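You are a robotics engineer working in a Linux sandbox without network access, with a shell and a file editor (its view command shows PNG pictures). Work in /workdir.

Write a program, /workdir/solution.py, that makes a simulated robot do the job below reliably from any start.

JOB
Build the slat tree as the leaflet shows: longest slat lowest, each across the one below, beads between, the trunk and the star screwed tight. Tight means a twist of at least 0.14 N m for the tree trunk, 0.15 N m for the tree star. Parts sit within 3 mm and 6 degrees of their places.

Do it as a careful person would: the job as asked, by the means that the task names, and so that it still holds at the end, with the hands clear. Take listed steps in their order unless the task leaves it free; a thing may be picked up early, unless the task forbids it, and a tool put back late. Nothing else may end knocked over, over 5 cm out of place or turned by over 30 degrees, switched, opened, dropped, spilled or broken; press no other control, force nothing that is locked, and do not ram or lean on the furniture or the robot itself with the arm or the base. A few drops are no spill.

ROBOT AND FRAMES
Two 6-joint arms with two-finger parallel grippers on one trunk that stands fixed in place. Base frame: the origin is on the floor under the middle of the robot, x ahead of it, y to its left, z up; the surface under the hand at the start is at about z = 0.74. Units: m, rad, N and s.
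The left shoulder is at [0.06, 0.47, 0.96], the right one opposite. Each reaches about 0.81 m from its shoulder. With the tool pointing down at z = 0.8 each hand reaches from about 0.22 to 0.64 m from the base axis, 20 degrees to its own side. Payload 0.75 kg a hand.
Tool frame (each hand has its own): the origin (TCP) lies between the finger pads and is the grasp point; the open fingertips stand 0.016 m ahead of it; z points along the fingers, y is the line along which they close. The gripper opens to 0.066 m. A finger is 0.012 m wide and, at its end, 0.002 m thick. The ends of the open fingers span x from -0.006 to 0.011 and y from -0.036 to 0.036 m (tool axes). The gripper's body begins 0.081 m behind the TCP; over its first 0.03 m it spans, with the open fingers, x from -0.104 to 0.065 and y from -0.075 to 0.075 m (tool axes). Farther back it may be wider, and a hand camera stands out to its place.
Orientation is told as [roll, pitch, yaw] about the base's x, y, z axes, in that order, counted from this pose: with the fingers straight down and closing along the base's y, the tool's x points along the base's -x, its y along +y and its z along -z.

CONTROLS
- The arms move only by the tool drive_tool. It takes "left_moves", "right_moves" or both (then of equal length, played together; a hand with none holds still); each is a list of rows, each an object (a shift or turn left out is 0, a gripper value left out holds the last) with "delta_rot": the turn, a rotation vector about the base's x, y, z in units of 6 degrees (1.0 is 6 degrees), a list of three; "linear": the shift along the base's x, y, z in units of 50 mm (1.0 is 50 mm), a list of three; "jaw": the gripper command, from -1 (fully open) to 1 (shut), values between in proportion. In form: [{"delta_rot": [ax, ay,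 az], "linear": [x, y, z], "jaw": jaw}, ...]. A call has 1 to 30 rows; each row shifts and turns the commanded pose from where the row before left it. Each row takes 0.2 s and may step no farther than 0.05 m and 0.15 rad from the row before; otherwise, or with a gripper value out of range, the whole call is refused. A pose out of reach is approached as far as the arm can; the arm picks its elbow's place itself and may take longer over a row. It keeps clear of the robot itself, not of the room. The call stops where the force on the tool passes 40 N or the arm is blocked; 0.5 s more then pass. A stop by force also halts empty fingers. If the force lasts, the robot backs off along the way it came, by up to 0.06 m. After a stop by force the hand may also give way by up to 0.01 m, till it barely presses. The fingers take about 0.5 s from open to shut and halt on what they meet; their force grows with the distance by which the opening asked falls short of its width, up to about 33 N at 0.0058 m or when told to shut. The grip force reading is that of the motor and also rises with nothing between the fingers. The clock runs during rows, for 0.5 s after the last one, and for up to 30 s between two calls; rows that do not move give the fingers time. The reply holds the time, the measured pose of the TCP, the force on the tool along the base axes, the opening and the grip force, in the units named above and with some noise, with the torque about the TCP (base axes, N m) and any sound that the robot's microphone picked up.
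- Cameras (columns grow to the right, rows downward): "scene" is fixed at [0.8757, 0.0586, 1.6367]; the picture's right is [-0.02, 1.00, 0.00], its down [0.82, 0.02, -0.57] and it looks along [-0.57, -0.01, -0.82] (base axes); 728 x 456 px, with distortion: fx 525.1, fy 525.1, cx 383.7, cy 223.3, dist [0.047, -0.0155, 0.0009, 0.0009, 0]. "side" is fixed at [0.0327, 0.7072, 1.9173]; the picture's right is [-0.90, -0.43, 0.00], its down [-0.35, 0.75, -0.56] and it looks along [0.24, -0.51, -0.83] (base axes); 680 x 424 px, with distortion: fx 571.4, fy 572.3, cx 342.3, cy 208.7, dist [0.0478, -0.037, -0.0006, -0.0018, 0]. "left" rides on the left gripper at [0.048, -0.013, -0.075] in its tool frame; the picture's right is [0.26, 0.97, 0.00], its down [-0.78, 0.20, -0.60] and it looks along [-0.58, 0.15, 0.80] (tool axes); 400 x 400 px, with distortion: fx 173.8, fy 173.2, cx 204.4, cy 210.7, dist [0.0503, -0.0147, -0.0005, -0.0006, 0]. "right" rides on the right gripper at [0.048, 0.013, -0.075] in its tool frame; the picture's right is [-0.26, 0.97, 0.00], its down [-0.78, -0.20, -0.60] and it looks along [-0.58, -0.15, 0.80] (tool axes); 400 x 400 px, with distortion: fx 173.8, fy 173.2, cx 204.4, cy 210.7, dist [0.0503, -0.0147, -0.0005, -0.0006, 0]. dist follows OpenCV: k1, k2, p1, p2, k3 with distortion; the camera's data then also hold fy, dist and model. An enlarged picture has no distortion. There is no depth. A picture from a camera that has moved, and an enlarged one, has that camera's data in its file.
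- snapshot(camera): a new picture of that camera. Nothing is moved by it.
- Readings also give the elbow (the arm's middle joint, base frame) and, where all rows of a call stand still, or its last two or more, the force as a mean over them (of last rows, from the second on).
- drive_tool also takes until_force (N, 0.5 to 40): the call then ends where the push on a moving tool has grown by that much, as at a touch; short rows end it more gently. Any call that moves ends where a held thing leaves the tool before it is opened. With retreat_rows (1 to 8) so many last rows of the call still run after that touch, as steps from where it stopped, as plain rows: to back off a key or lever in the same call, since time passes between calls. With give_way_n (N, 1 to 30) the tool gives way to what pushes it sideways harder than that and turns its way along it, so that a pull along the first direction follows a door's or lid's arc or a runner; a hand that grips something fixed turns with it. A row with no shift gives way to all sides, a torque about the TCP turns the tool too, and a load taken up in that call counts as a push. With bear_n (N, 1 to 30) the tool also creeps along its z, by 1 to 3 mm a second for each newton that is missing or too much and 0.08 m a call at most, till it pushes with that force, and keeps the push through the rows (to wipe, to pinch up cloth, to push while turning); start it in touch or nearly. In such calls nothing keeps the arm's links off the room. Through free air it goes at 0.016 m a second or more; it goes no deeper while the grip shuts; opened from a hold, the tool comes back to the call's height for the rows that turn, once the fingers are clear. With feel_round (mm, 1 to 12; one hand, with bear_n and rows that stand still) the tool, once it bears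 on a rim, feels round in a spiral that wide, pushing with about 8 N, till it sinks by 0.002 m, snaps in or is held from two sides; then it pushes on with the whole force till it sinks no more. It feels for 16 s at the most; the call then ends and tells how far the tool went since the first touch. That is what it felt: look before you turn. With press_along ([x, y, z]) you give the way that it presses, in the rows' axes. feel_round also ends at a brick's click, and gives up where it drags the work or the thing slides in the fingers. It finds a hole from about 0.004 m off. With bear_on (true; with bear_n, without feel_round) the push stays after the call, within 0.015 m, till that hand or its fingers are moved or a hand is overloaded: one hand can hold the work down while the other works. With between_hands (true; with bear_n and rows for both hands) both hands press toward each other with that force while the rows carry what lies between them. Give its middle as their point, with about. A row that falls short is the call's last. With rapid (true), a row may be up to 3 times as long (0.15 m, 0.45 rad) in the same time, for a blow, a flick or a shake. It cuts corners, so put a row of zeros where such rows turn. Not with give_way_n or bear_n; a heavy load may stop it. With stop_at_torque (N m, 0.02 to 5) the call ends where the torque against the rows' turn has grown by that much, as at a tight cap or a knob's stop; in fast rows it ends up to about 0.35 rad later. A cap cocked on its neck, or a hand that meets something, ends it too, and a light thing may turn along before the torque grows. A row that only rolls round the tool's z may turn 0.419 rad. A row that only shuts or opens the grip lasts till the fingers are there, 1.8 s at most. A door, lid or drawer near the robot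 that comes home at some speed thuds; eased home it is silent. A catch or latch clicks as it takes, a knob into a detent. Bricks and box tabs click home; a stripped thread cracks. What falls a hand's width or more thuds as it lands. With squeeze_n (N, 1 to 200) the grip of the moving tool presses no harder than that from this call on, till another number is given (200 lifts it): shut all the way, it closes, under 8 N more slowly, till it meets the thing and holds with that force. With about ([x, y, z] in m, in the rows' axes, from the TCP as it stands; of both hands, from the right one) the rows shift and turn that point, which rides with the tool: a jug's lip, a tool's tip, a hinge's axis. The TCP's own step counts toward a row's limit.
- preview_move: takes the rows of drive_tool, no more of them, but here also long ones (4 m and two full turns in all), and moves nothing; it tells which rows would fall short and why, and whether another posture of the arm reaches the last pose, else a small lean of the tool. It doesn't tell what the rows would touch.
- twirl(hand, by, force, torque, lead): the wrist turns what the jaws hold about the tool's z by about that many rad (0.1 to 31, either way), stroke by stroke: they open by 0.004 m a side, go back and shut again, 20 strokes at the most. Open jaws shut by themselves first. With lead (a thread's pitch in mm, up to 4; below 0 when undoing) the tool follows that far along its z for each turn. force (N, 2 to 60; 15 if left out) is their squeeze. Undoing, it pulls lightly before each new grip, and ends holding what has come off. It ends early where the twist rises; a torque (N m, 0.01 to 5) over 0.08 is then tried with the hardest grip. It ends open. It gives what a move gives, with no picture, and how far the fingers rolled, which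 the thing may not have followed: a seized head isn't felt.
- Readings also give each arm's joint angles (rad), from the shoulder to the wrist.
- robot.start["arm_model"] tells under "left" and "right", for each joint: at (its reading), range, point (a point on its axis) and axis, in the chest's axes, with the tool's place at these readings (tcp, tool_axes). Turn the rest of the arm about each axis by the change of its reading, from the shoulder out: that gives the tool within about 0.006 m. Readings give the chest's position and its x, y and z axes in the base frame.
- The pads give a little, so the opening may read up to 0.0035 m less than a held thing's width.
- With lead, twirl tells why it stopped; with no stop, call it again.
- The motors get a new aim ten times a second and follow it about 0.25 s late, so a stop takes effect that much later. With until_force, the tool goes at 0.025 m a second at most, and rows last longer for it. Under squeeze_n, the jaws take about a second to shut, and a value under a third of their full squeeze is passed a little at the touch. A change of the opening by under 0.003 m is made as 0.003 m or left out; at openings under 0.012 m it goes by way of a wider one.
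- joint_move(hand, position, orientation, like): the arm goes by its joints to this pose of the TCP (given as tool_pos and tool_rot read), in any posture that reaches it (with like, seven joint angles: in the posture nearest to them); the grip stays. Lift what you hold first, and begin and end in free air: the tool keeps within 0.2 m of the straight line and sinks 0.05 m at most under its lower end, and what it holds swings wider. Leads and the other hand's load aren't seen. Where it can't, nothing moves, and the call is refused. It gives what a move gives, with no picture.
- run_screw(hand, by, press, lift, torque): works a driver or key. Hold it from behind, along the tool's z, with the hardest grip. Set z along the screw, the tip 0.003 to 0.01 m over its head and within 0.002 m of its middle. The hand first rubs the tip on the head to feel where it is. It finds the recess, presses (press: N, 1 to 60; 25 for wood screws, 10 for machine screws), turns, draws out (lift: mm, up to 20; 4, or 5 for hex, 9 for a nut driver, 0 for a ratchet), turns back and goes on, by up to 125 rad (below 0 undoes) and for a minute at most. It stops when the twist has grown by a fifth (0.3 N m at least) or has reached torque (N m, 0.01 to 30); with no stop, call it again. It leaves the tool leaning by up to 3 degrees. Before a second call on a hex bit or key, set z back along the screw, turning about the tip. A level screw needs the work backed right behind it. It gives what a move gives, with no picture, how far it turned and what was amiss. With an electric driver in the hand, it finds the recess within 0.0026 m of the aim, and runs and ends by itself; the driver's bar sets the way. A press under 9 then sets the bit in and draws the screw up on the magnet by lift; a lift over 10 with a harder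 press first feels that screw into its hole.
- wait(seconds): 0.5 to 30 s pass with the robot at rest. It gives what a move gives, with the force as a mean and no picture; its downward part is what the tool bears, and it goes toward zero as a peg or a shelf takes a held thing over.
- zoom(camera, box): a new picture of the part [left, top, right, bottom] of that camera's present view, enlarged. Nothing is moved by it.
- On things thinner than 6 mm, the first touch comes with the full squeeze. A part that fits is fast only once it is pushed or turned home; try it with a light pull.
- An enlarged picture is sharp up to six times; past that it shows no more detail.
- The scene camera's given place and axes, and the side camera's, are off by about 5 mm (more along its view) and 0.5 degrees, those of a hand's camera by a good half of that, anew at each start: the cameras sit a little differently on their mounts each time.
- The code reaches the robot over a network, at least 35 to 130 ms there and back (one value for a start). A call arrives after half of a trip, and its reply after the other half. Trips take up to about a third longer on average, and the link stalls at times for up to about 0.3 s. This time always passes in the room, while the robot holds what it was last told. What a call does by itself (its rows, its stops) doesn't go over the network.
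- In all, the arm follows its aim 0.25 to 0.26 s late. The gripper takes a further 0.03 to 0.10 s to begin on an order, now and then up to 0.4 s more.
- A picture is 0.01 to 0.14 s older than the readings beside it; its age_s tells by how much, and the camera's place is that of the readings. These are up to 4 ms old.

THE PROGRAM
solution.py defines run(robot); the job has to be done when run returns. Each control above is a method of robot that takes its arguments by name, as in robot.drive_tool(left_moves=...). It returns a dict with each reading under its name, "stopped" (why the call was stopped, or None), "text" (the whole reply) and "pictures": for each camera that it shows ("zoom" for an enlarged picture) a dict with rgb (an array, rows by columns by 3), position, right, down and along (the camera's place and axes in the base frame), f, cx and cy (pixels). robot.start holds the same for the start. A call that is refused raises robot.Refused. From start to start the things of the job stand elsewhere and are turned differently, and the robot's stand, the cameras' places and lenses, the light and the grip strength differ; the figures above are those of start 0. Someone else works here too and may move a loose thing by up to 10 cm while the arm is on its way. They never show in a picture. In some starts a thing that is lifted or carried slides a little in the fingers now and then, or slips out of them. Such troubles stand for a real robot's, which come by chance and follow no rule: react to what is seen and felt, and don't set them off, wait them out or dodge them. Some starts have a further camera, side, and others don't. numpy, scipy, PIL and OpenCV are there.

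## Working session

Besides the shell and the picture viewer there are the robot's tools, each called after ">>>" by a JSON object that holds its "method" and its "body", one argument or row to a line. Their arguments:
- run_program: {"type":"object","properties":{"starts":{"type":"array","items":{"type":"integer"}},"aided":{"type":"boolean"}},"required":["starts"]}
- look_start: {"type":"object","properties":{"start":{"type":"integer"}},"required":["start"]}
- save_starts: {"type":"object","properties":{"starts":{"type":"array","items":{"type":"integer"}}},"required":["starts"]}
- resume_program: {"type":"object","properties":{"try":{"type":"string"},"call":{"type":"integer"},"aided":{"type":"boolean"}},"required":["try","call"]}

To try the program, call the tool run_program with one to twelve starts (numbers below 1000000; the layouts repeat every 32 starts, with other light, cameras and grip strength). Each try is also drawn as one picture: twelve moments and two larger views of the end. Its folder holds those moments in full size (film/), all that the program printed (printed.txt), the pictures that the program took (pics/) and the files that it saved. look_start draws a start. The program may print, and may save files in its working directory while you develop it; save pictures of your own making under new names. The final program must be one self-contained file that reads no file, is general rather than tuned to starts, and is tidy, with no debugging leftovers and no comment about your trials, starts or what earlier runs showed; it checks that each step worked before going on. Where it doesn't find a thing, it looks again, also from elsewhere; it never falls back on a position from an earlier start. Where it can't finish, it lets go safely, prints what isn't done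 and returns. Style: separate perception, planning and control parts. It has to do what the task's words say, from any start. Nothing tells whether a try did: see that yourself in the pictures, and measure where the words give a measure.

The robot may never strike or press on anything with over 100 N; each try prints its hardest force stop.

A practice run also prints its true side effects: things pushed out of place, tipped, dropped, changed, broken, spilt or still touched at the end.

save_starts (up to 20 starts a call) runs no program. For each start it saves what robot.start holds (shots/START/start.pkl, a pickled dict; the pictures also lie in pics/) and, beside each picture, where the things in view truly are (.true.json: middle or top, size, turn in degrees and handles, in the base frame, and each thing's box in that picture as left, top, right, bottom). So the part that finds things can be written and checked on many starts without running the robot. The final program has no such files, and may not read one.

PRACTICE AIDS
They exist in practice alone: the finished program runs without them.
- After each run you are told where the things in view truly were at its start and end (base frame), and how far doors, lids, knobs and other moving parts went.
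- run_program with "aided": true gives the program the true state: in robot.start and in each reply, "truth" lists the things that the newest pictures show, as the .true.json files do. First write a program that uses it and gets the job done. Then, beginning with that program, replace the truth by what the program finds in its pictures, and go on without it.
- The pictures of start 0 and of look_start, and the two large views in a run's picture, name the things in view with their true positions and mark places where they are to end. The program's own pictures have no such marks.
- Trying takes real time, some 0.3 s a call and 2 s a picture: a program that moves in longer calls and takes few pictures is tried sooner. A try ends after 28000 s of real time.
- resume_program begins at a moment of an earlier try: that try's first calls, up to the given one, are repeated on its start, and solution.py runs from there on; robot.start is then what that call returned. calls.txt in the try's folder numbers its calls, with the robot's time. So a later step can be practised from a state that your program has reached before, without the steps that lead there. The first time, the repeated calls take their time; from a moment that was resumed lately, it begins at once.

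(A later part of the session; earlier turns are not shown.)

```bash
cd /workdir; cat src/42_plan* 
```

```text
# ======================================================================================
# Planning, 2: grasps, stances and places
# ======================================================================================

HOVER = 35 * MM
PRESS_GAP, PRESSING_TIPS = 14 * MM, (8 * MM, 0, FINGERTIP)
ANY_YAW = np.arange(24) * 15 * DEG
LEANS = np.array([0, 15, -15, 25, -25, 35, -35, 43, 50]) * DEG
# The hand's opening, the part's width in it, and the heights of the fingertips and of the part's top.
HOLDS = {'slat': (42 * MM, SLAT_WIDTH, 2 * MM, SLAT_HEIGHT),
         'bead': (38 * MM, 2 * BEAD_RADIUS, 2 * MM, BEAD_HEIGHT),
         'base': (30 * MM, 7.7 * MM, BASE_HEIGHT + 2 * MM, STUD_TOP),
         'trunk': (30 * MM, 2 * ROD_RADIUS, TRUNK_HEIGHT - 46 * MM, TRUNK_HEIGHT),
         'star': (42 * MM, STAR_THICKNESS, 29 * MM, STAR_HEIGHT)}
# Out at the end of the reach a flat part may be taken askew (turn, roll): the fingers set it straight.
SKEWS = {'slat': [(s * a, t * b) for a, b in ((0, 7), (0, 11), (0, 15), (10, 0), (10, 7), (14, 11)) for s in (-1, 1) for t in (-1, 1)],
         'star': [(s * a, t * b) for a, b in ((14, 0), (28, 0), (28, 6), (36, 8)) for s in (-1, 1) for t in (-1, 1)]}
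# Where on its axis a lying part is pinched, and its width there.
GIRDLES = {'bead': (BEAD_HEIGHT / 2, 2 * BEAD_RADIUS), 'trunk': (100 * MM, 2 * ROD_RADIUS), 'star': (47.6 * MM, 53 * MM)}
BACK_TO_TCP = frame((0, 0, -PAD))


def pinch_rise(lean):
    """How far the pinch lies above the lowest corner of the fingertips."""
    return (FINGERTIP - PAD) * np.cos(lean) + 7 * MM * abs(np.sin(lean))


class Grasp:
    """A hand's pose at an upright part, and the part's pose in the hand once that is shut."""

    def __init__(self, hand, thing, yaw, lean, offset=0.0, skew=0.0, roll=0.0):
        self.hand, self.thing, self.style = hand, thing, (hand.name, lean, offset)
        self.opening, self.width, tips, top = HOLDS[thing.kind]
        self.hover = top - tips + HOVER
        if roll and thing.kind == 'slat':       # the upper fingertip must still reach down the slat's side
            self.opening, tips = self.width + 10 * MM + 40 * MM * abs(skew), 0.7 * MM
        pinch = np.array([offset, 0, tips + pinch_rise(lean)])
        self.grip = inverse(frame(pinch, tool_axes(0, lean)) @ BACK_TO_TCP)
        self.local = frame(turn_z(yaw) @ pinch + UP * self.opening / 2 * abs(np.sin(roll)),
                           turn_z(skew) @ turn_x(roll) @ tool_axes(yaw, lean)) @ BACK_TO_TCP
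        self.cost = 0.5 * abs(lean) + 12 * abs(offset) + 3 * abs(skew) + 6 * abs(roll)

    def pose(self, rise=0.0):
        return shifted(self.thing.pose() @ self.local, rise * UP)

    def approach(self):
        return [self.pose(rise) for rise in np.linspace(self.hover, 0, 2 + int(self.hover / (25 * MM)))]


class SideGrasp(Grasp):
    """A grasp of a lying part. The fingers lean toward its underside, which for a bead may be either end."""

    def __init__(self, hand, thing, lean, flipped):
        self.hand, self.thing, self.style, self.cost = hand, thing, (hand.name, lean, 0.0), 0.0
        height, self.width = GIRDLES[thing.kind]
        self.opening, self.hover = min(self.width + 20 * MM, FULL_GAP), 55 * MM
        pose = thing.pose() @ (frame((0, 0, BEAD_HEIGHT), turn_x(np.pi)) if flipped else np.eye(4))
        pinch, yaw = carry(pose, (0, 0, height)), np.arctan2(-pose[1, 2], -pose[0, 2])
        pinch[2] = max(pinch[2], TABLE_Z + 1.5 * MM + pinch_rise(lean))
        tool = frame(pinch, tool_axes(yaw + np.pi * (lean < 0), lean)) @ BACK_TO_TCP
        self.local, self.grip = inverse(thing.pose()) @ tool, inverse(tool) @ pose


class Target:
    """Where a load has to come down: on a point, with one of some headings, and how deep from there."""

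    def __init__(self, point, yaws=ANY_YAW, depth=0.0, spared=(), upright=False, screwed=False, tilt=np.eye(3)):
        self.point, self.yaws, self.depth, self.spared, self.tilt = point, yaws, depth, spared, tilt
        self.upright, self.screwed = upright, screwed      # to be held from above; to be turned clockwise then
        self.offset = np.zeros(3)

    def pose(self, yaw, rise=0.0):
        return frame(self.point() + self.offset + rise * UP, turn_z(yaw) @ self.tilt)

    def sunk(self, load):
        return self.point()[2] - load.place()[2]


def press_pose(base, yaw, lean):
    """Both fingertips on the base's top, near the rim."""
    axes = tool_axes(yaw, lean)
    return frame(base.above(BASE_HEIGHT) - 38 * MM * level(yaw) - axes @ PRESSING_TIPS, axes)


def press_approach(base, yaw, lean):
    pose = press_pose(base, yaw, lean)
    return [shifted(pose, MM * (up * UP - back * level(yaw))) for up, back in ((35, 55), (14, 10), (7, 2), (2, 0))]


def collar_pose(base, yaw, lean, back=0.0):
    return frame(base.above(BASE_HEIGHT + 20 * MM), tool_axes(yaw, lean)) @ frame((0, 0, -back))


class Planner:
    def __init__(self, scene):
        self.scene, self.hands = scene, scene.world.hands
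        self.work_spot, self.parkings = None, {}
        self.tried = Counter()      # things and their styles of grasp, so that a repeat may differ

    def lowering(self, hand, thing, grip, target, start=None):
        """The cost, the heading and the depth of the best way down to a target with a load."""
        if target.upright and slant(grip) > 8 * DEG:
            return np.inf, None, None
        space = Space(self.scene, Body(hand, HOLDS[thing.kind][1], thing, grip), target.spared)
        rises = np.r_[HOVER, HOVER / 2, -np.linspace(0, target.depth, int(np.ceil(target.depth / (10 * MM))) + 1)]
        options, best = [], (np.inf, None, None)
        for yaw in target.yaws:
            q = hand.joints_for(target.pose(yaw, HOVER) @ inverse(grip))
            if start is not None and target.screwed and slant(grip) < 8 * DEG:
                options.append((strain(q), abs(q[5] + 2.4), yaw))
            else:
                options.append((strain(q), 0 if start is None else 0.4 * np.abs(q - start)[3:].max(), yaw))
        for least, detour, yaw in sorted(options, key=lambda option: option[0] + option[1]):
            if least + detour >= best[0]:
                break
            costs = space.costs([target.pose(yaw, rise) @ inverse(grip) for rise in rises])
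            if len(costs) >= min(len(rises), 6):
                depth = -rises[len(costs) - 1]
                cost = max(costs[:3]) + detour + 15 * max(0.0, target.depth - depth - 45 * MM)
                best = min(best, (cost, yaw, depth), key=lambda option: option[0])
        return best

    def grasps(self, thing, hands):
        if thing.lying():
            return [SideGrasp(hand, thing, lean, flipped) for hand in hands for lean in np.r_[LEANS, -DEG, 56 * DEG]
                    for flipped in {False, thing.kind == 'bead'}]
        flat = thing.kind in SKEWS
        offsets = [d for d in np.array([0, 20, -20, 38, -38]) * MM if abs(d) <= max(0, thing.length / 2 - 35 * MM)]
        skews = np.array([(0, 0)] + sorted(set(SKEWS.get(thing.kind, [])))) * DEG
        return [Grasp(hand, thing, yaw, lean, offset, *skew) for hand in hands for lean in LEANS
                for yaw in ((0, np.pi) if flat else ANY_YAW) for offset in offsets for skew in skews]

    def best_grasp(self, options, use=lambda grasp: 0.0, spared=(), rivals=None):
        """The cheapest of some grasps, counting the cost of what is to be done with it; or None."""
        ranked = sorted(((grasp.cost + strain(grasp.hand.joints_for(grasp.pose())), grasp) for grasp in options),
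                        key=lambda option: option[0])
        best, best_cost, uses, spaces = None, np.inf, {}, {}
        for least, grasp in ranked:
            if least >= best_cost:
                break
            if least + uses.get(grasp.style, 0) >= best_cost:
                continue
            key = grasp.hand, grasp.opening
            if key not in spaces:
                spaces[key] = Space(self.scene, Body(*key), (grasp.thing, *spared), rivals)
            cost = grasp.cost + spaces[key].cost(grasp.approach())
            if cost < best_cost:
                if grasp.style not in uses:
                    uses[grasp.style] = use(grasp)
                if cost + uses[grasp.style] < best_cost:
                    best, best_cost = grasp, cost + uses[grasp.style]
        return best

    def grasp_for(self, thing, target, hands):
        """A grasp that serves the target, else one by which the part can be laid where another does."""
        options = self.grasps(thing, [hand for hand in self.hands if not hand.load()])
        for grasp in options:
            grasp.cost += 0.3 * self.tried[thing, grasp.style]
        direct = target and self.best_grasp([grasp for grasp in options if grasp.hand in hands],
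                                            lambda grasp: self.lowering(grasp.hand, thing, grasp.grip, target)[0])
        return direct or self.best_grasp(
            options, lambda grasp: 0 if self.resting_place(grasp.hand, thing, grasp.grip, target, hands) else np.inf)

    def squaring(self, slat, angle, tree):
        """A grasp of a threaded slat that turns it about the trunk by an angle as the fingers shut."""
        options = [Grasp(hand, slat, yaw, lean, offset) for hand in self.hands for yaw in (0, np.pi) for lean in LEANS
                   for offset in np.array([0, 15, -15, 28, -28, 42, -42, 56, -56]) * MM if abs(offset) < slat.length / 2 - 16 * MM]
        for grasp in options:
            grasp.local = frame(axes=turn_z(angle)) @ grasp.local
            grasp.hover = max(grasp.hover, TRUNK_HEIGHT - slat.local[2, 3] + 20 * MM)
        return self.best_grasp(options, spared=[thing for thing in tree if thing.place()[2] < slat.place()[2]])

    def free_places(self, thing):
        """Poses on the table, amid the kit's other parts and clear of them, of the work and of strange things."""
        marks, own = self.scene.marks(), balls_of(thing.kind, thing.length)
        low, high = np.maximum(marks.min(0), (0.27, -1)), marks.max(0)
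        others = np.vstack([other.balls() for other in self.scene.world.things if other is not thing]
                           + [np.r_[self.work_spot, TABLE_Z, 0.085], self.scene.clutter])
        for x in np.arange(low[0], high[0], 0.02):
            for y in np.arange(low[1], high[1], 0.02):
                for yaw in ANY_YAW[::2]:
                    balls = carry_balls(resting((x, y), yaw), own)
                    places = balls[:, :2]
                    if (cdist(places, others[:, :2]) - balls[:, 3:] - others[:, 3]).min() < 18 * MM:
                        continue
                    if (places >= low).all() and (places <= high).all() and (places[:, 0] < far_side(marks, places[:, 1])).all():
                        yield resting((x, y), yaw)

    def resting_place(self, hand, thing, grip, target=None, hands=()):
        """A target on the table for a load, from where a grasp serves the true target; or None.

        A bead that is held from the side may be set on its rim, from where it tips upright.
        """
        seconds = [Grasp(other, thing, 0, lean) for other in hands for lean in LEANS] if target else []
        seconds = [(grasp.cost + self.lowering(grasp.hand, thing, grasp.grip, target)[0], grasp) for grasp in seconds]
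        seconds = sorted((option for option in seconds if option[0] < np.inf), key=lambda option: option[0])[:3]
        steepest = 56 * DEG if grip[0, 2] < 0 else 35 * DEG
        tipping = np.clip(slant(grip) - steepest + 10 * DEG, 0, 35 * DEG) if thing.kind == 'bead' and slant(grip) > steepest else 0
        tilt, options = turn(tipping * unit(np.cross(UP, grip[2, :3]))), []
        for pose in self.free_places(thing):
            cost = strain(hand.joints_for(pose @ frame(axes=tilt) @ inverse(grip))) + 2 * norm(pose[:2, 3] - thing.place()[:2])
            cost += 10 * max(0.0, 0.16 - norm(pose[:2, 3] - self.work_spot))
            if cost < np.inf and not target:
                options.append((cost, pose, None, None))
            for use, grasp in seconds if cost < np.inf else []:
                for yaw in (0, np.pi) if thing.kind in SKEWS else ANY_YAW[::3]:
                    again = pose @ frame(axes=turn_z(yaw)) @ grasp.local
                    options.append((cost + use + strain(grasp.hand.joints_for(again)), pose, grasp, again))
        for cost, pose, grasp, again in sorted(options, key=lambda option: option[0])[:300]:
            place = Target((pose[:3, 3] + 9 * MM * np.sin(tipping) * UP).copy, [heading(pose)], tilt=tilt)
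            if cost < np.inf and self.lowering(hand, thing, grip, place)[0] < np.inf and (
                    grasp is None or Space(self.scene, Body(grasp.hand, grasp.opening), [thing]).cost(
                        [shifted(again, grasp.hover * UP), again]) < 1.5):
                return place
        return None

    def choose_work_spot(self, base):
        """Where both hands reach the tree's top, on the table and with room around it."""
        left, right = self.hands
        others = [(thing, thing.balls()) for thing in self.scene.world.things if thing is not base]
        front = max(0.32, self.scene.marks()[:, 0].min() + 0.018)

        def cost(spot):
            point = np.r_[spot, TABLE_Z]
            total = 200 * max(0, right.distance(point) - 0.515) + 8 * max(0, left.distance(point) - 0.57)
            total += 20 * max(0, 0.47 - right.distance(point)) + 6 * max(0, 0.34 - spot[0])
            for thing, balls in others:
                room = (np.linalg.norm(balls[:, :2] - spot, axis=1) - balls[:, 3]).min() - BASE_RADIUS
                if thing.kind in ('bead', 'slat'):
                    total += 0.6 * (room < 12 * MM) + 5 * np.clip(50 * MM - room, 0, 40 * MM)
                else:
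                    total += 30 * max(0, (30 if thing.kind == 'holder' else 75) * MM - room)
            return total + 0.3 * (norm(spot - base.place()[:2]) > 1 * MM)

        spots = [np.array([x, y]) for x in front + np.arange(0, 0.09, 0.01) for y in np.arange(-0.14, 0.05, 0.01)]
        self.work_spot = min(spots + [base.place()[:2]], key=cost)

    def tree_balls(self):
        """The room that the tree will take."""
        foot = np.r_[self.work_spot, TABLE_Z]
        return np.vstack([carry_balls(frame(foot), balls_of('base', 0)), np.c_[foot + rings([(0.07, 0.075)], 14), np.full(14, 0.022)],
                          [np.r_[foot + z * UP, radius] for z, radius in ((0.11, 0.06), (0.15, 0.045), (0.19, 0.03))]])

    def in_the_way(self):
        """The beads and slats that lie where the base is to stand, or that the tree would bar from the hands."""
        def barred(thing):
            balls = thing.balls()
            room = (np.linalg.norm(balls[:, :2] - self.work_spot, axis=1) - balls[:, 3]).min() - BASE_RADIUS
            return room < 10 * MM or (room < 0.12 and not self.best_grasp(self.grasps(thing, self.hands), rivals=self.tree_balls()))

        return [thing for thing in self.scene.world.things if thing.kind in ('bead', 'slat') and thing.parent is None and barred(thing)]

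    def presses(self, hand, base):
        """Costs, headings and leans with which a hand can hold the base down, the best first."""
        space, azimuth = Space(self.scene, Body(hand, PRESS_GAP), [base]), hand.azimuth(base.place())
        options = [(space.cost(press_approach(base, azimuth + turned, lean)) + 4 * lean + abs(turned), azimuth + turned, lean)
                   for turned in np.arange(-48, 49, 4) * DEG for lean in (56 * DEG, 61 * DEG)]
        return sorted(option for option in options if option[0] < np.inf)

    def first_heading(self, hand, base, slat, tip):
        """A heading of the lowest slat that lets a hand thread both ways and later reach the base between them."""
        grips = [inverse(Grasp(hand, slat, yaw, lean).local) for lean in LEANS for yaw in (0, np.pi)]

        def threading(yaw):
            return min([4] + [strain(hand.joints_for(frame(tip + HOVER * UP, turn_z(yaw)) @ inverse(grip))) for grip in grips])

        options = [(cost + 8 * abs(off) + threading(yaw + off + 45 * DEG) + threading(yaw + off - 45 * DEG), yaw + off)
                   for cost, yaw, _ in self.presses(hand, base) for off in (-3 * DEG, 0, 3 * DEG)]
        return min(options, default=(0, hand.azimuth(tip)))[1] + 45 * DEG

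    def collar_stroke(self, hand, base, trunk, rivals):
        """Heading, lean and sweep of a clockwise stroke on the trunk's collar, or None."""
        space = Space(self.scene, Body(hand, 42 * MM), [base, trunk], rivals)
        best = np.inf, None
        for lean in np.array([56, 52, -48]) * DEG:
            for sweep in np.array([36, 24]) * DEG:
                for yaw in hand.azimuth(base.place()) + np.arange(-40, 100, 8) * DEG + (lean < 0) * np.pi:
                    poses = [collar_pose(base, yaw, lean, back) for back in (0.07, 0.035, 0)]
                    poses += [collar_pose(base, yaw - share * sweep, lean) for share in (0.33, 0.67, 1)]
                    poses += [collar_pose(base, yaw - sweep, lean, back) for back in (0.035, 0.07)]
                    cost = space.cost(poses) - 2 * sweep + 0.5 * (lean < 0)
                    if cost < best[0]:
                        best = cost, (yaw, lean, sweep)
        return best[1]

    def parking(self, hand):
        """A pose high over the table's edge that hides little from the fixed cameras."""
        table = np.stack(np.meshgrid(np.arange(0.22, 0.62, 0.03), np.arange(-0.3, 0.34, 0.03), [TABLE_Z]), -1).reshape(-1, 3)

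        def hiding(pose):
            balls, total = Body(hand, FULL_GAP).balls(hand.joints_for(pose)), 0.0
            for name in self.scene.fixed:
                gaps, along = ray_gaps(self.scene.cameras[name].given[:3, 3], table, balls[:, :3])
                total += ((gaps < balls[:, 3] + 10 * MM) & (along < 1)).any(1).mean() * (1 if name == 'scene' else 0.3)
            return total

        if hand not in self.parkings:
            places = np.array([(0.22, 0.27, 1.03), (0.17, 0.2, 1.03), (0.3, 0.3, 1.12), (0.36, 0.45, 1.02)]) * (1, hand.side, 1)
            poses = [frame(place, tool_axes(hand.azimuth(place), 0)) for place in places]
            self.parkings[hand] = poses[np.argmin([hiding(pose) + 0.03 * (k > 0) for k, pose in enumerate(poses)])]
        return self.parkings[hand]

    def standby(self, hand, point, rivals):
        """A pose that faces the point and keeps well clear of the other arm's balls."""
        space = Space(self.scene, Body(hand, FULL_GAP), rivals=rivals, travelling=True)
        for distance in (0.24, 0.29, 0.35):
            for turned in np.array([25, 45, 5]) * DEG:
                yaw = hand.azimuth(point) - hand.side * turned
                pose = frame(np.r_[point[:2], 0.96] - distance * level(yaw), tool_axes(yaw, 12 * DEG))
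                q = hand.joints_for(pose)
                if strain(q) < np.inf and space.gaps(q).min() > 30 * MM:
                    return pose
        return self.parking(hand)

    def viewpoints(self, hand):
        """Poses that show the table from many sides and so tell the arm's errors apart."""
        return [frame((x, y * hand.side, z), tool_axes(-yaw * hand.side * DEG, 0)) for x, y, z, yaw in (
            (0.33, 0.25, 1.0, -50), (0.36, 0.3, 0.93, 0), (0.35, 0.13, 0.98, 50), (0.3, 0.1, 0.9, 115))]
```

```bash
cd /workdir; cat src/32_filter* src/40_space*
```

```text
# ======================================================================================
# Perception, 2: the filter
# ======================================================================================


def spread(flat=0.0, yaw=0.0, rise=0.0, tilt=0.0):
    """Standard deviations of a twist; flat and rise in mm, yaw and tilt in degrees."""
    return np.array([flat * MM, flat * MM, rise * MM, tilt * DEG, tilt * DEG, yaw * DEG])


class Trace:
    """A visible stretch of one piece's outline in one view, and where the picture has it."""

    def __init__(self, thing, piece, points, normals, landmark):
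        every = max(1, len(points) // (30 if landmark else 70))
        self.thing, self.piece, self.points, self.normals, self.landmark = thing, piece, points[::every], normals[::every], landmark
        self.targets = self.found = self.reach = None

    def linearise(self, view, camera_twists):
        """Pixels of the points, and how they move along their normals with the filter's errors."""
        points = carry(self.thing.pose(), self.points)
        slopes = np.einsum('ni,nij->nj', self.normals, view.slopes(points))
        twists = self.thing.twists(camera_twists.shape[1]) - camera_twists
        return view.pixels(points), np.c_[slopes, np.cross(points, slopes)], twists

    def scale(self, view):
        """Pixels per metre."""
        return view.lens.focal[0] / norm(carry(self.thing.pose(), self.points.mean(0)) - view.camera.place())

    def noise(self, view):
        """An edge's error in pixels: the picture's own, and the model's tenth of a millimetre."""
        faint = 1.0 if self.piece.paint in ('green', 'red', 'yellow') else 2.0
        return faint * np.hypot(0.35, 0.1 * MM * self.scale(view))

    def misses(self, view):
        return ((view.pixels(carry(self.thing.pose(), self.points)) - self.targets) * self.normals).sum(1)


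class Sighting:
    """How much of a thing's outline a view should show, and which share of that it does.

    Straight edges fit wherever a long thing is along its length, so there a landmark has to fit too: an end or the hole.
    """

    def __init__(self, view, thing, traces):
        slides = not thing.mounted() if thing.kind == 'slat' else thing.kind == 'trunk' and thing.held()
        self.points, self.ends, self.merit, matched, landmarks = 0, 0, 0, 0, []
        for trace in traces:
            good = trace.found & (np.abs(trace.misses(view)) < 1.2 + 1.2 * trace.noise(view))
            self.merit += 2 * good.sum() - len(good)
            if trace.landmark and len(good) >= 6 and (slides or (thing.kind == 'bead' and not thing.mounted())):
                landmarks.append(good.mean() > 0.35)
            if not isinstance(trace.piece, Mouth):
                too_thin = trace.piece.girth < min(8 * MM, 4.5 / trace.scale(view))      # so its colour may not show
                self.points += good.sum() + (~good).sum() * (0.25 if too_thin else 1)
                self.ends += trace.landmark and good.mean() >= 0.5
                matched += good.sum()
        self.share = min(matched / max(self.points, 1), 0.5 if landmarks and not any(landmarks) else 1)
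        self.missing = self.points >= 8 and self.share < 0.6
        self.seen = self.points >= 8 and not self.missing and (any(landmarks) or not slides)
        self.amiss = self.missing or not all(landmarks)


def verdict(sightings):
    """1 where a view bears out a group of things on the whole, -1 where it doesn't, 0 where it can't tell."""
    return int(np.sign(sum(sighting.points * (int(sighting.seen) - int(sighting.missing)) for sighting in sightings)))


def convincing(before, after):
    """Whether a fit with more slack is so good that a group of things must have moved. Glare can feign less."""
    share = sum(sighting.points * sighting.share for sighting in after) / max(1, sum(sighting.points for sighting in after))
    gain = sum(sighting.merit for sighting in after) - sum(sighting.merit for sighting in before)
    return verdict(after) > 0 and gain > 0 and share > (0.8 if verdict(before) > 0 else 0.7)


class Filter:
    """An iterated Kalman filter over the poses of all frames, measured by outline edges."""

    def __init__(self):
        self.nodes, self.things, self.hands = [], [], []
        self.covariance = np.zeros((0, 0))
        self.random = np.random.default_rng(0)

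    def allot(self, deviations):
        size = len(self.covariance)
        self.covariance = np.pad(self.covariance, (0, len(deviations)))
        columns = np.arange(size, size + len(deviations))
        self.covariance[columns, columns] = np.square(deviations)
        return columns

    def enter(self, node):
        self.nodes.append(node)
        if isinstance(node, Thing):
            self.things.append(node)
        return node

    def forget(self, thing):
        self.nodes.remove(thing)
        self.things.remove(thing)
        first, count = thing.columns[0], len(thing.columns)
        self.covariance = np.delete(np.delete(self.covariance, thing.columns, 0), thing.columns, 1)
        for node in self.nodes:
            if node.columns[0] > first:
                node.columns = node.columns - count

    def family(self, thing):
        """A thing and all that rides on it."""
        return [thing] + [member for child in self.things if child.parent is thing for member in self.family(child)]

    def loosen(self, node, deviations):
        twists = adjoint(node.pivot()) * deviations
        self.covariance[np.ix_(node.columns, node.columns)] += twists @ twists.T

    def state(self):
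        return [node.value() for node in self.nodes], self.covariance.copy()

    def restore(self, state):
        values, self.covariance = state
        self.apply(values, np.zeros(len(self.covariance)))

    def reset(self, node, local, parent, deviations):
        """Puts a frame somewhere anew, with no memory of what was known about it."""
        node.local, node.parent = local, parent
        self.covariance[node.columns] = 0
        self.covariance[:, node.columns] = 0
        self.loosen(node, deviations)

    def sight(self, thing, camera):
        """Takes a thing's place as read off a picture, so that it shares that camera's errors."""
        size, pose = len(self.covariance), thing.pose()
        ray, twists = pose[:3, 3] - camera.place(), camera.twists(size)
        moves = twists[:3] + np.cross(twists[3:].T, pose[:3, 3]).T
        moves -= np.outer(ray / ray[2], moves[2])
        change = np.eye(size)
        change[thing.columns] = np.vstack([pose[:3, :3].T @ moves, np.outer(pose[2, :3], twists[5])])
        self.covariance = change @ self.covariance @ change.T

    def doubt(self, node, other, point):
        """The level direction in which the place of one frame against another is least certain."""
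        size = len(self.covariance)
        twists = node.twists(size) - other.twists(size)
        moves = (twists[:3] + np.cross(twists[3:].T, point).T)[:2]
        return np.r_[np.linalg.eigh(moves @ self.covariance @ moves.T)[1][:, 1], 0]

    def apply(self, values, error):
        for node, value in zip(self.nodes, values):
            node.assign(value, error[node.columns])

    def hidden(self, view, points, paints, owners):
        """Which points lie behind something, or before their own colour. Owners are (thing, piece) and rows."""
        eye, result = view.camera.place(), np.zeros(len(points), bool)
        for thing in self.things + [finger for hand in self.hands for finger in hand.fingers]:
            pose, margin = thing.pose(), (1.5 if thing.kind == 'finger' else 0.7) * MM
            gaps = ray_gaps(eye, points, carry(pose, [solid.middle for solid in thing.solids]))[0]
            for solid, gap in zip(thing.solids, gaps.T):
                near = (gap < solid.radius + 2 * margin) & ~result
                for owner, piece, rows in owners:
                    if owner is thing and (piece is solid or not isinstance(piece, Solid)):
                        near[rows] = False
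                rows = np.flatnonzero(near)
                if len(rows):
                    enters, leaves = ray_spans(eye, points[rows], pose, solid, margin)
                    behind = (paints[rows] == solid.paint) & (solid.paint != 'stone')
                    result[rows[(enters < leaves) & (leaves > 0) & ((enters < 1) | behind)]] = True
        enters, leaves = ray_spans(eye, points, np.eye(4), DECK, 2 * MM)
        return result | ((enters < leaves) & (leaves > 0) & (enters < 1)) | self.behind_arms(view.camera, points)

    def behind_arms(self, camera, points):
        result = np.zeros(len(points), bool)
        for hand in self.hands:
            if camera.parent is not hand.tool:
                balls = hand.body_balls(hand.arm.read)
                gaps, along = ray_gaps(camera.place(), points, balls[:, :3])
                result |= ((gaps < balls[:, 3]) & (along < 1)).any(1)
        return result

    def traces(self, view, things):
        """The stretches of the things' outlines that a view should show."""
        traces = []
        for thing in things:
            eye = carry(inverse(thing.pose()), view.camera.place())
            for piece in thing.shape:
                points, normals = outline(view, thing, piece) if piece.paint else ([], [])
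                if len(points):
                    stretches = piece.stretches(points, eye, norm(eye - piece.middle) / view.lens.focal[0])
                    traces += [Trace(thing, piece, points[mask], normals[mask], landmark) for mask, landmark in stretches if mask.any()]
        if not traces:
            return []
        ends = np.cumsum([len(trace.points) for trace in traces])
        owners = [(trace.thing, trace.piece, slice(end - len(trace.points), end)) for trace, end in zip(traces, ends)]
        points = np.concatenate([carry(trace.thing.pose(), trace.points) for trace in traces])
        paints = np.concatenate([np.full(len(trace.points), trace.piece.paint) for trace in traces])
        keep = ~self.hidden(view, points, paints, owners)
        for trace, (_, _, rows) in zip(traces, owners):
            trace.points, trace.normals = trace.points[keep[rows]], trace.normals[keep[rows]]
        return [trace for trace in traces if len(trace.points) >= 3]

    def search(self, view, things):
        """The error, among many likely ones, that lays the outlines best on the picture's colours."""
        size = len(self.covariance)
        traces = [trace for trace in self.traces(view, things) if trace.piece.paint in View.TINTS]
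        if not traces:
            return np.zeros(size)
        camera_twists, probes = view.camera.twists(size), []
        for trace in traces:
            every = max(1, len(trace.points) // 14)
            points = carry(trace.thing.pose(), trace.points[::every])
            slopes = view.slopes(points)
            moves = np.concatenate([slopes, np.cross(points[:, None], slopes)], -1)
            pixels = view.pixels(points)
            probes.append((trace, pixels, trace.normals[::every], moves, trace.thing.twists(size) - camera_twists))
        values, vectors = np.linalg.eigh(self.covariance)
        root = vectors * np.sqrt(np.maximum(values, 0))
        modes = np.concatenate([(moves @ (twists @ root)).reshape(-1, size) for *_, moves, twists in probes])
        variances, directions = np.linalg.eigh(2 * modes.T @ modes / len(modes))      # in pixels squared
        count = min(int((variances > 1).sum()), 8)
        if variances[-1] < 4:
            return np.zeros(size)
        basis, best, width = root @ directions[:, -count:], np.zeros(count), 1.3
        for _ in range(4):
            blur = float(np.clip(0.2 * width * np.sqrt(variances[-1]), 1.0, 12.0))
            maps = {paint: cv2.GaussianBlur(view.maps[paint], (0, 0), blur) for paint in {t.piece.paint for t in traces}}
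            tries = best + width * self.random.standard_normal((900, count))
            tries[0], tries[1] = best, 0
            score = -0.1 * (tries ** 2).sum(1)
            for trace, pixels, normals, moves, twists in probes:
                moved = pixels + np.einsum('nij,sj->sni', moves @ (twists @ basis), tries)
                image = maps[trace.piece.paint]
                contrast = sample(image, moved - blur * normals) - sample(image, moved + 1.5 * blur * normals)
                score += contrast.sum(1)
            best, width = tries[score.argmax()], 0.45 * width
        return basis @ best

    def fit(self, view, things, start):
        """Moves the estimate to the picture's edges. Gives the new covariance and the sightings."""
        size, values = len(self.covariance), [node.value() for node in self.nodes]
        error, covariance = start, self.covariance
        for step in range(6):
            self.apply(values, error)
            traces, camera_twists = self.traces(view, things), view.camera.twists(size)
            for trace in traces:
                pixels, rows, twists = trace.linearise(view, camera_twists)
                deviation = np.sqrt(np.maximum(((rows @ (twists @ covariance @ twists.T)) * rows).sum(1), 0))
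                trace.reach = np.clip(2.5 * deviation + max(2.0, 5 - step), 0, 10 + view.lens.focal[0] / 40)
                offset, trace.found = view.find_edges(trace.piece.paint, pixels, trace.normals, trace.reach)
                trace.targets = pixels + trace.normals * offset[:, None]
            for _ in range(2):
                information, pull = self.normal_equations(view, traces, max(0.0, 1 - step / 4))
                covariance = np.linalg.solve(np.eye(size) + self.covariance @ information, self.covariance)
                error = covariance @ (information @ error - pull)
                self.apply(values, error)
        sightings = {thing: Sighting(view, thing, [trace for trace in traces if trace.thing is thing]) for thing in things}
        return (covariance + covariance.T) / 2, sightings

    def normal_equations(self, view, traces, caution):
        size = len(self.covariance)
        information, pull, camera_twists = np.zeros((size, size)), np.zeros(size), view.camera.twists(size)
        for trace in traces:
            if trace.found.sum() < 3:
                continue
            pixels, rows, twists = trace.linearise(view, camera_twists)
            misses = ((pixels - trace.targets) * trace.normals).sum(1)
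            noise = trace.noise(view)
            scale = 1.5 * noise + caution * 0.5 * trace.reach
            weights = trace.found / (1 + (misses / scale) ** 2) ** 2 / (noise + caution * 0.25 * trace.reach) ** 2
            weights *= min(0.5, 20 / len(weights))
            # An outline may also look evenly too thick or too thin; that is estimated and dropped.
            total, leverage = weights.sum() + 1 / noise ** 2, weights @ rows
            information += twists.T @ (rows.T @ (rows * weights[:, None]) - np.outer(leverage, leverage) / total) @ twists
            pull += twists.T @ (rows.T @ (weights * misses) - leverage * (weights @ misses) / total)
        return information, pull

    def trial(self, view, thing):
        """How well a thing could be fitted to a view, and its pose then. Changes nothing."""
        state = self.state()
        sighting, local = self.fit(view, [thing], np.zeros(len(self.covariance)))[1][thing], thing.local
        self.restore(state)
        return sighting, local

    def update(self, view, things):
        """Takes in a view. Things that it doesn't show where they should be have no say."""
        state, sightings, things = self.state(), {}, list(things)
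        while things:
            covariance, found = self.fit(view, things, self.search(view, things))
            sightings.update(found)
            doubtful = [thing for thing in things if found[thing].points and found[thing].share < 0.6]
            if not doubtful:
                self.covariance = covariance
                break
            self.restore(state)
            worst = min(found[thing].share for thing in doubtful)
            things = [thing for thing in things if thing not in doubtful or found[thing].share > max(0.4, worst)]
        return sightings



# ======================================================================================
# Planning, 1: clearances and routes
# ======================================================================================

TRAVEL_ROOM = 18 * MM


def strain(q):
    """How awkward a posture is; infinite near a joint's end, the arm's full stretch or a straight wrist."""
    if q[1] > -0.17 or not 0.38 < q[2] < 2.4 or not 0.25 < q[4] < 2.1 or np.abs(q).max() > 2.95:
        return np.inf
    return 2 * max(0, 0.75 - q[2]) + 2 * max(0, 0.6 - q[4]) + 0.25 * abs(q[3]) + 0.08 * abs(q[5])


def level(yaw):
    return np.array([np.cos(yaw), np.sin(yaw), 0.0])


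def far_side(marks, y):
    """How far out the table is known to be free; the leaflet may stand a little askew."""
    return (marks[:, 0] - 0.14 * np.abs(y[:, None] - marks[:, 1])).max(1)


class Body:
    """An arm with its fingers at some opening and perhaps a load, as balls."""

    def __init__(self, hand, gap, load=None, grip=None):
        self.hand, self.load = hand, load
        fingers = np.repeat(FINGER_BALLS + (0, gap / 2, 0, 0), 2, axis=0)
        fingers[::2, 1] *= -1
        self.riders = fingers[::-1]
        if load is not None:
            self.riders = np.vstack([self.riders, carry_balls(grip, balls_of(load.kind, load.length))])

    @classmethod
    def of(cls, hand):
        load = hand.load()
        return cls(hand, hand.gap, load, load and load.local)

    def balls(self, q):
        arm = self.hand.body_balls(q) + (0, 0, 0, 4 * MM)
        return np.vstack([arm, carry_balls(self.hand.arm.true_pose(q), self.riders)])


class Space:
    """The room as one body may use it. Past the farthest parts stands the leaflet, which leans back."""

    def __init__(self, scene, body, spared=(), rivals=None, travelling=False):
        """Fingertips and load may touch the spared things. Rivals are balls of the other arm."""
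        self.body, self.hand, self.marks, self.rivals = body, body.hand, scene.marks(), rivals
        self.travelling = travelling
        pieces = [(None, DECK.planes)]
        for thing in scene.world.things:
            if thing is not body.load and thing.parent not in [hand.tool for hand in scene.world.hands]:
                pieces += [(thing, solid.planes @ inverse(thing.pose())) for solid in thing.solids]
        self.planes = np.concatenate([planes for _, planes in pieces])
        self.starts = np.cumsum([0] + [len(planes) for _, planes in pieces[:-1]])
        count = len(body.balls(self.hand.arm.read))
        self.first_load = count - len(body.riders) + 2 * len(FINGER_BALLS)
        self.spared = np.outer(np.arange(count) >= self.first_load - 20, [thing in spared for thing, _ in pieces])

    def gaps(self, q):
        """Each ball's distance from the nearest obstacle."""
        balls = self.body.balls(q)
        x, y, z, radii = balls.T
        things = np.maximum.reduceat(balls[:, :3] @ self.planes[:, :3].T + self.planes[:, 3], self.starts, axis=1)
        wall = far_side(self.marks, y) + 0.055 + 0.45 * (z - TABLE_Z)
        floor = z - TABLE_Z + (-12 * MM if self.travelling else 8 * MM)
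        if not self.travelling:
            floor[self.first_load:] = np.inf
        gaps = np.minimum(np.where(self.spared, np.inf, things).min(1), np.minimum(wall - x, floor))
        if self.rivals is not None:
            gaps = np.minimum(gaps, (cdist(balls[:, :3], self.rivals[:, :3]) - self.rivals[:, 3]).min(1))
        if self.travelling and self.body.load is not None:     # a load is kept over the table
            k = self.first_load
            gaps[k] = min(gaps[k], x[k] + radii[k] + 2 * TRAVEL_ROOM - self.marks[:, 0].min())
        return gaps - radii

    def costs(self, poses):
        """Costs of a row of tool poses, as far as they are within reach and touch nothing."""
        costs, last = [], None
        for pose in poses:
            q = self.hand.joints_for(pose)
            if strain(q) == np.inf or (last is not None and np.abs(q - last).max() > 0.9):
                break
            room, last = self.gaps(q).min(), q
            if room < 2 * MM:
                break
            costs.append(strain(q) + max(0.0, 1 - room / (10 * MM)))
        return costs

    def cost(self, poses):
        costs = self.costs(poses)
        return max(costs) if len(costs) == len(poses) else np.inf


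class Router:
    """Finds a way through free air as straight legs in joint space, by a lazy graph search."""

    LEVERS = np.array([0.6, 0.6, 0.5, 0.25, 0.25, 0.12])

    def __init__(self, scene, hand, goal, room):
        other = hand.other()
        self.hand, self.ends, self.room, self.random = hand, [hand.arm.read, goal], room, scene.world.random
        self.space = Space(scene, Body.of(hand), rivals=Body.of(other).balls(other.arm.read), travelling=True)
        self.limits = [(self.space.body.balls(q)[:, :3], self.space.gaps(q) - 2 * MM) for q in self.ends]

    def free(self, q):
        """Near either end a ball may have as little room as it has there."""
        centres = self.space.body.balls(q)[:, :3]
        needed = [gaps + 0.1 * (self.room >= TRAVEL_ROOM) * np.linalg.norm(centres - there, axis=1) for there, gaps in self.limits]
        return (self.space.gaps(q) >= np.minimum(np.minimum(*needed), self.room)).all()

    def free_leg(self, a, b):
        count = int(np.abs(b - a) @ self.LEVERS / (15 * MM)) + 2
        return all(self.free(a + (b - a) * k / count) for k in self.random.permutation(np.arange(1, count)))

    def stops(self):
        stops = []
        for q in self.ends:
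            pose = self.hand.arm.true_pose(q)
            stops += [self.hand.arm.joints_for(shifted(pose, rise * UP - back * level(q[0])))
                      for rise in (0.05, 0.12, 0.2, 0.28) for back in (0, 0.06, 0.14)]
            stops += [self.hand.arm.joints_for(shifted(pose, 0.012 * UP + 0.08 * level(k * np.pi / 4))) for k in range(8)]
            stops += [self.hand.arm.joints_for(frame(pose[:3, 3] + shift, turn_z(yaw) @ pose[:3, :3]))
                      for *shift, yaw in self.random.normal((0, 0, 0.05, 0), (0.05, 0.07, 0.04, 0.4), (40, 4))]
        for share in self.random.random(80):
            blend = (1 - share) * self.ends[0] + share * self.ends[1]
            stops.append(blend + self.random.normal((0, -0.35, 0.1, 0, 0, 0), (0.3, 0.3, 0.35, 0.5, 0.4, 0.5)))
        return [q for q in stops if strain(q) < np.inf and self.free(q)]

    def route(self):
        """The stops on the way, with the goal, or None."""
        if self.free_leg(*self.ends):
            return self.ends[1:]
        stops, checked = np.array(self.ends + self.stops()), set()
        lengths = cdist(stops * self.LEVERS, stops * self.LEVERS) + 0.1
        lengths[0, 1] = lengths[1, 0] = np.inf
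        while True:
            distances, before = dijkstra(lengths, indices=1, return_predecessors=True)
            if distances[0] == np.inf:
                return None
            way = [0]
            while way[-1] != 1:
                way.append(before[way[-1]])
            for a, b in zip(way, way[1:]):
                if (a, b) not in checked and not self.free_leg(stops[a], stops[b]):
                    lengths[a, b] = lengths[b, a] = np.inf
                    break
                checked.add((a, b))
            else:
                return list(stops[way[1:]])
```

```bash
cd /workdir; for s in 45 46 49 50 51 52 53 54 56 57 58 60; do echo "== $s"; cat runs/025_start$s/printed.txt | head -20; done; cat dev/y1.py
```

```text
== 45
To set the base within reach: the bead is out of reach
The tree is built.
calls 878 sim 1426 real 2381 cpu 108
== 46
To thread slat 4: the slat does not go over its pin
To thread slat 4: the slat does not go over its pin
To thread slat 6: the slat does not go over its pin
To thread slat 6: the slat does not go over its pin
The tree is built.
calls 1230 sim 1883 real 3220 cpu 170
== 49
To screw the trunk tight: the right hand was stopped: stopped in row 11 (right hand): the held thing left the tool; the commanded pose is now the measured one
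The tree is built.
calls 925 sim 1467 real 2487 cpu 116
== 50
To thread slat 3: the fingers missed the slat
To thread slat 3: the slat does not go over its pin
To thread slat 3: there is no place to lay the slat down
To thread bead 5: the bead is not where it was
To check the tree: not all slats are to be seen in their places
The tree is built.
calls 1082 sim 1686 real 2730 cpu 139
== 51
To thread slat 2: the slat slipped out of the left hand
To thread slat 2: the slat slipped out of the left hand
To screw the star tight: the fingertips are not on the base
The tree is built.
calls 962 sim 1559 real 2755 cpu 131
== 52
To put the trunk on the base: the base is not where it was
To put the trunk on the base: the trunk does not go over its pin
To put the trunk on the base: the trunk does not go over its pin
The tree is built.
calls 1111 sim 1812 real 2832 cpu 147
== 53
The tree is built.
calls 835 sim 1400 real 2375 cpu 97
== 54
The tree is built.
calls 936 sim 1575 real 2712 cpu 123
== 56
To put the trunk on the base: the trunk does not go over its pin
The tree is built.
calls 983 sim 1631 real 2705 cpu 114
== 57
To screw the trunk tight: the right hand was stopped: stopped in row 12 (right hand): the held thing left the tool; the commanded pose is now the measured one
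To thread slat 2: the slat is not where it was
To thread slat 2: the slat is not where it was
To thread slat 2: the slat is not where it was
To thread slat 2: the slat is not where it was
To thread slat 2: the slat is not where it was
To thread slat 2: the slat is not where it was
To thread slat 2: the slat is not where it was
Not done: thread slat 2; set slat 2 across; thread bead 2; thread slat 3; set slat 3 across; thread bead 3; thread slat 4; set slat 4 across; thread bead 4; thread slat 5; set slat 5 across; thread bead 5; thread slat 6; set slat 6 across; check the slats; put the star on; screw the star tight; check the tree
calls 457 sim 799 real 822 cpu 86
== 58
The tree is built.
calls 873 sim 1409 real 2530 cpu 103
== 60
To screw the trunk tight: the right hand was stopped: stopped in row 17 (right hand): the held thing left the tool; the commanded pose is now the measured one
To screw the trunk tight: the fingertips are not on the base
The tree is built.
calls 849 sim 1432 real 2430 cpu 114

# ---- dev wrapper: logging only ----
import pickle,time,traceback,os
np.set_printoptions(precision=1,suppress=True,linewidth=200)
LOG=[];REPLAY=None;STOP=None;RESUME=None;HOOK=None
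import glob,io,sys
if os.path.exists('/workdir/dev/opt.py'): exec(open('/workdir/dev/opt.py').read())
def folder(n):
    a,_,b=str(n).partition('.');return glob.glob('/workdir/runs/%03d_start%s'%(int(a),b or '*'))[0]
class Halt(BaseException): pass
class Spy:
    def __init__(s,r):
        s.r=r;s.start=r.start;s.Refused=r.Refused;s.tag='';s.n=0;s.old=[];s.clock=0;s.depth=0;s.out=open('trace.txt','w');s.truth=None;s.skip=None
        if REPLAY:
            d=folder(REPLAY[0]);s.start=pickle.load(open(d+'/start.pkl','rb'))
            s.old=[e for f in sorted(glob.glob(d+'/log_*.pkl')) for e in pickle.load(open(f,'rb'))];s.old=([None]*(s.old[0]['n']-1)+s.old)[:REPLAY[1]]
    def say(s,*a): print('%4d %5.0f %s'%(s.n,s.clock,' '*s.depth),*a,file=s.out,flush=True)
    def __getattr__(s,n):
        def f(**k):
            if s.n<len(s.old):
                e=s.old[s.n];assert (e['kind']=='pic')==(n in('snapshot','zoom')),(s.n,n)
                r=e['r'] if e['kind']=='move' else dict(pictures={'zoom' if n=='zoom' else k['camera']:e['pic']},truth=e['truth'])
                if s.n==len(s.old)-1: s.say('-- live from here')
            else: r=getattr(s.r,n)(**k)
            s.n+=1;s.clock=r.get('clock',s.clock)
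            if n in('snapshot','zoom'): LOG.append(dict(kind='pic',tag=s.tag,cam=k['camera'],pic=list(r['pictures'].values())[0],truth=r.get('truth'),n=s.n));s.truth=r.get('truth')
            else:
                LOG.append(dict(kind='move',tag=s.tag,call=n,args=k,r={a:b for a,b in r.items() if a!='pictures'},n=s.n))
                odd=[l for l in r['text'].split('\n') if any(w in l.lower() for w in('sound','heard','thud','click','crack','short'))]
                if r['stopped'] or odd: s.say('!!',r['stopped'],odd)
            return r
        return f
def label(x):
    if isinstance(x,Hand): return x.name
    if isinstance(x,Thing): return x.kind+('%d'%round(x.length/MM) if x.length else '')
    if isinstance(x,Grasp): return 'G(%s %s lean%.0f off%.0f c%.2f)'%(x.hand.name,label(x.thing),x.style[1]/DEG,x.style[2]/MM,x.cost)
    if isinstance(x,(float,np.floating)): return '%.3g'%x
    if isinstance(x,(int,str,bool,np.bool_)): return str(x)
    if isinstance(x,np.ndarray) and x.shape==(4,4): return str((x[:3,3]/MM).round().astype(int))
    return ''
NAMES={'tree slat':'slat','barrel bead':'bead','cast stone base':'base','tree trunk':'trunk','tree star':'star','trunk holder':'holder'}
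def instrument(spy,job):
    def wrapm(cls,name,after=None):
        g=getattr(cls,name)
        def f(self,*a,**k):
            spy.say(name,*[l for l in map(label,a) if l]);spy.depth+=1;old=spy.tag;spy.tag=name
            try:
                r=g(self,*a,**k)
                if after: spy.say('=',after(self,a,r))
                return r
            except Setback as e:
                if not hasattr(e,'said'): e.said=1;spy.say('SETBACK',e)
                raise
            finally: spy.depth-=1;spy.tag=old
        setattr(cls,name,f)
    inv=lambda s,a,r:' '.join('%s(%d,%d)'%(label(t),t.credit,len(t.witnesses)) for t in s.world.things)
    for n in 'survey look_again'.split(): wrapm(Job,n,inv)
    for n in 'recover inspect_top check_slats locate_tree place_base set_trunk screw_trunk add_layer square set_star screw_star check_tree clear_hands put_aside'.split():
        if hasattr(Job,n): wrapm(Job,n)
    def wrapq(cls,name,after):
        g=getattr(cls,name)
        def f(self,*a,**k):
            r=g(self,*a,**k);spy.say(name,after(self,a,r));return r
        setattr(cls,name,f)
    wrapm(Skills,'pick',lambda s,a,r:('gap %.1f'%(a[0].hand.gap/MM),'in hand',str((a[0].thing.local[:3,3]-a[0].grip[:3,3])/MM),str(turn_vector(a[0].thing.local[:3,:3]@a[0].grip[:3,:3].T)/DEG)))
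    for n in 'set_down thread hold_down regrip'.split(): wrapm(Skills,n)
    wrapm(Skills,'wrench',lambda s,a,r:r)
    wrapq(Skills,'line_up',lambda s,a,r:(r,str(a[0].miss(a[1](0),a[0].load().local[:3,3])/MM)))
    wrapq(Skills,'stroke',lambda s,a,r:(r,a[0].twist,'q6 %.2f'%a[0].arm.read[5],'z %.1f'%(a[1].local[2,3]/MM)))
    wrapq(Hand,'press',lambda s,a,r:'%s %s lag %s z %.1f'%(s.name,a[0]/MM,s.lag/MM,(s.load() or s.tool).place()[2]/MM))
    wrapq(Hand,'roll',lambda s,a,r:'%.2f %s %s q6 %.2f'%(a[0],r,s.twist,s.arm.read[5]))
    wrapq(Scene,'relocate',lambda s,a,r:r)
    wrapq(Skills,'enter',lambda s,a,r:(r,str((a[0].load().place()-a[1].point())/MM)))
    wrapq(Job,'measure_slats',lambda s,a,r:str(np.array([s.askew(k) for k in range(2,len(s.stack),2)])/DEG))
    wrapq(Hand,'holds',lambda s,a,r:(r,s.gap))
    def record(view,sightings):
        W=job.world;e=LOG[-1] if LOG else None
        if e and e['kind']=='pic':
            e.update(campose=view.camera.pose(),white=view.camera.white,things=[(t.kind,t.length,t.pose()) for t in W.things],tools=[(h.pose(),h.gap) for h in W.hands])
    g0=Scene.study
    def study(self,view):
        t0=time.process_time();b=view.camera.pose();S=g0(self,view);d=inverse(b)@view.camera.pose();record(view,S)
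        spy.say('. %s%s %.1fmm %.1fdeg'%(view.camera.name[:2],'z' if view.lens.distortion is None else '',norm(d[:3,3])/MM,norm(turn_vector(d[:3,:3]))/DEG),' '.join('%s%d%s'%(t.kind[:2].upper() if q.missing else t.kind[:2],min(9,q.share*10),'' if q.missing else '!' if q.amiss else '' if q.seen else '?') for t,q in S.items() if q.points>=8),'%.1fs'%(time.process_time()-t0))
        return S
    Scene.study=study
    for n in('measure','take_stock'):
        def mk(g):
            def f(self,view,*a):
                r=g(self,view,*a)
                if view: record(view,None)
                return r
            return f
        setattr(Scene,n,mk(getattr(Scene,n)))
    p0=Job.attempt
    def attempt(self,name,step):
        if STOP and STOP in name: raise Halt()
        with open('state_%04d.pkl'%spy.n,'wb') as f: Pk(f).dump((name,job.__dict__))
        def traced():
            try: step()
            except Setback as e:
                if not hasattr(e,'said'): spy.say('SETBACK',e)
                raise
            except Exception: spy.say('CRASH',traceback.format_exc()[-1500:]);print('CRASH');raise
        return p0(self,name,traced)
    Job.attempt=attempt
    u0=Filter.restore
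    g1=Filter.update
    def update(self,view,things):
        S=g1(self,view,things)
        if sys._getframe(1).f_code.co_name=='measure': spy.say('  again',' '.join('%s%d%s(%d)'%(t.kind[:2].upper() if q.missing else t.kind[:2],min(9,q.share*10),'!'*(q.amiss and not q.missing),q.merit) for t,q in S.items() if q.points>=8))
        return S
    Filter.update=update
class Pk(pickle.Pickler):
    def persistent_id(s,o):
        if isinstance(o,Spy): return 'robot'
        if isinstance(o,type) and globals().get(o.__name__) is o and o.__module__==__name__: return 'c:'+o.__name__
def restore(spy,run,n):
    class Un(pickle.Unpickler):
        def persistent_load(s,p): return spy if p=='robot' else globals()[p[2:]]
    name,d=Un(open(folder(run)+'/state_%04d.pkl'%n,'rb')).load()
    job=Job.__new__(Job);job.__dict__.update(d);spy.n=n
    return job
def run(robot):
    spy=Spy(robot);t0=time.time()
    try:
        job=restore(spy,*RESUME) if RESUME else Job(spy)
        instrument(spy,job)
        if HOOK: HOOK(job,spy)
        job.run()
    except Halt: print('halted')
    except Exception: print(traceback.format_exc()[-900:])
    finally:
        print('calls',spy.n,'sim %.0f'%spy.clock,'real %.0f'%(time.time()-t0),'cpu %.0f'%time.process_time())
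        LOG[:]=[shrink(e) for e in LOG]
        pickle.dump(spy.start,open('start.pkl','wb'))
        for k in range(0,len(LOG),120): pickle.dump(LOG[k:k+120],open('log_%02d.pkl'%(k//120),'wb'))
def shrink(e): return e
```

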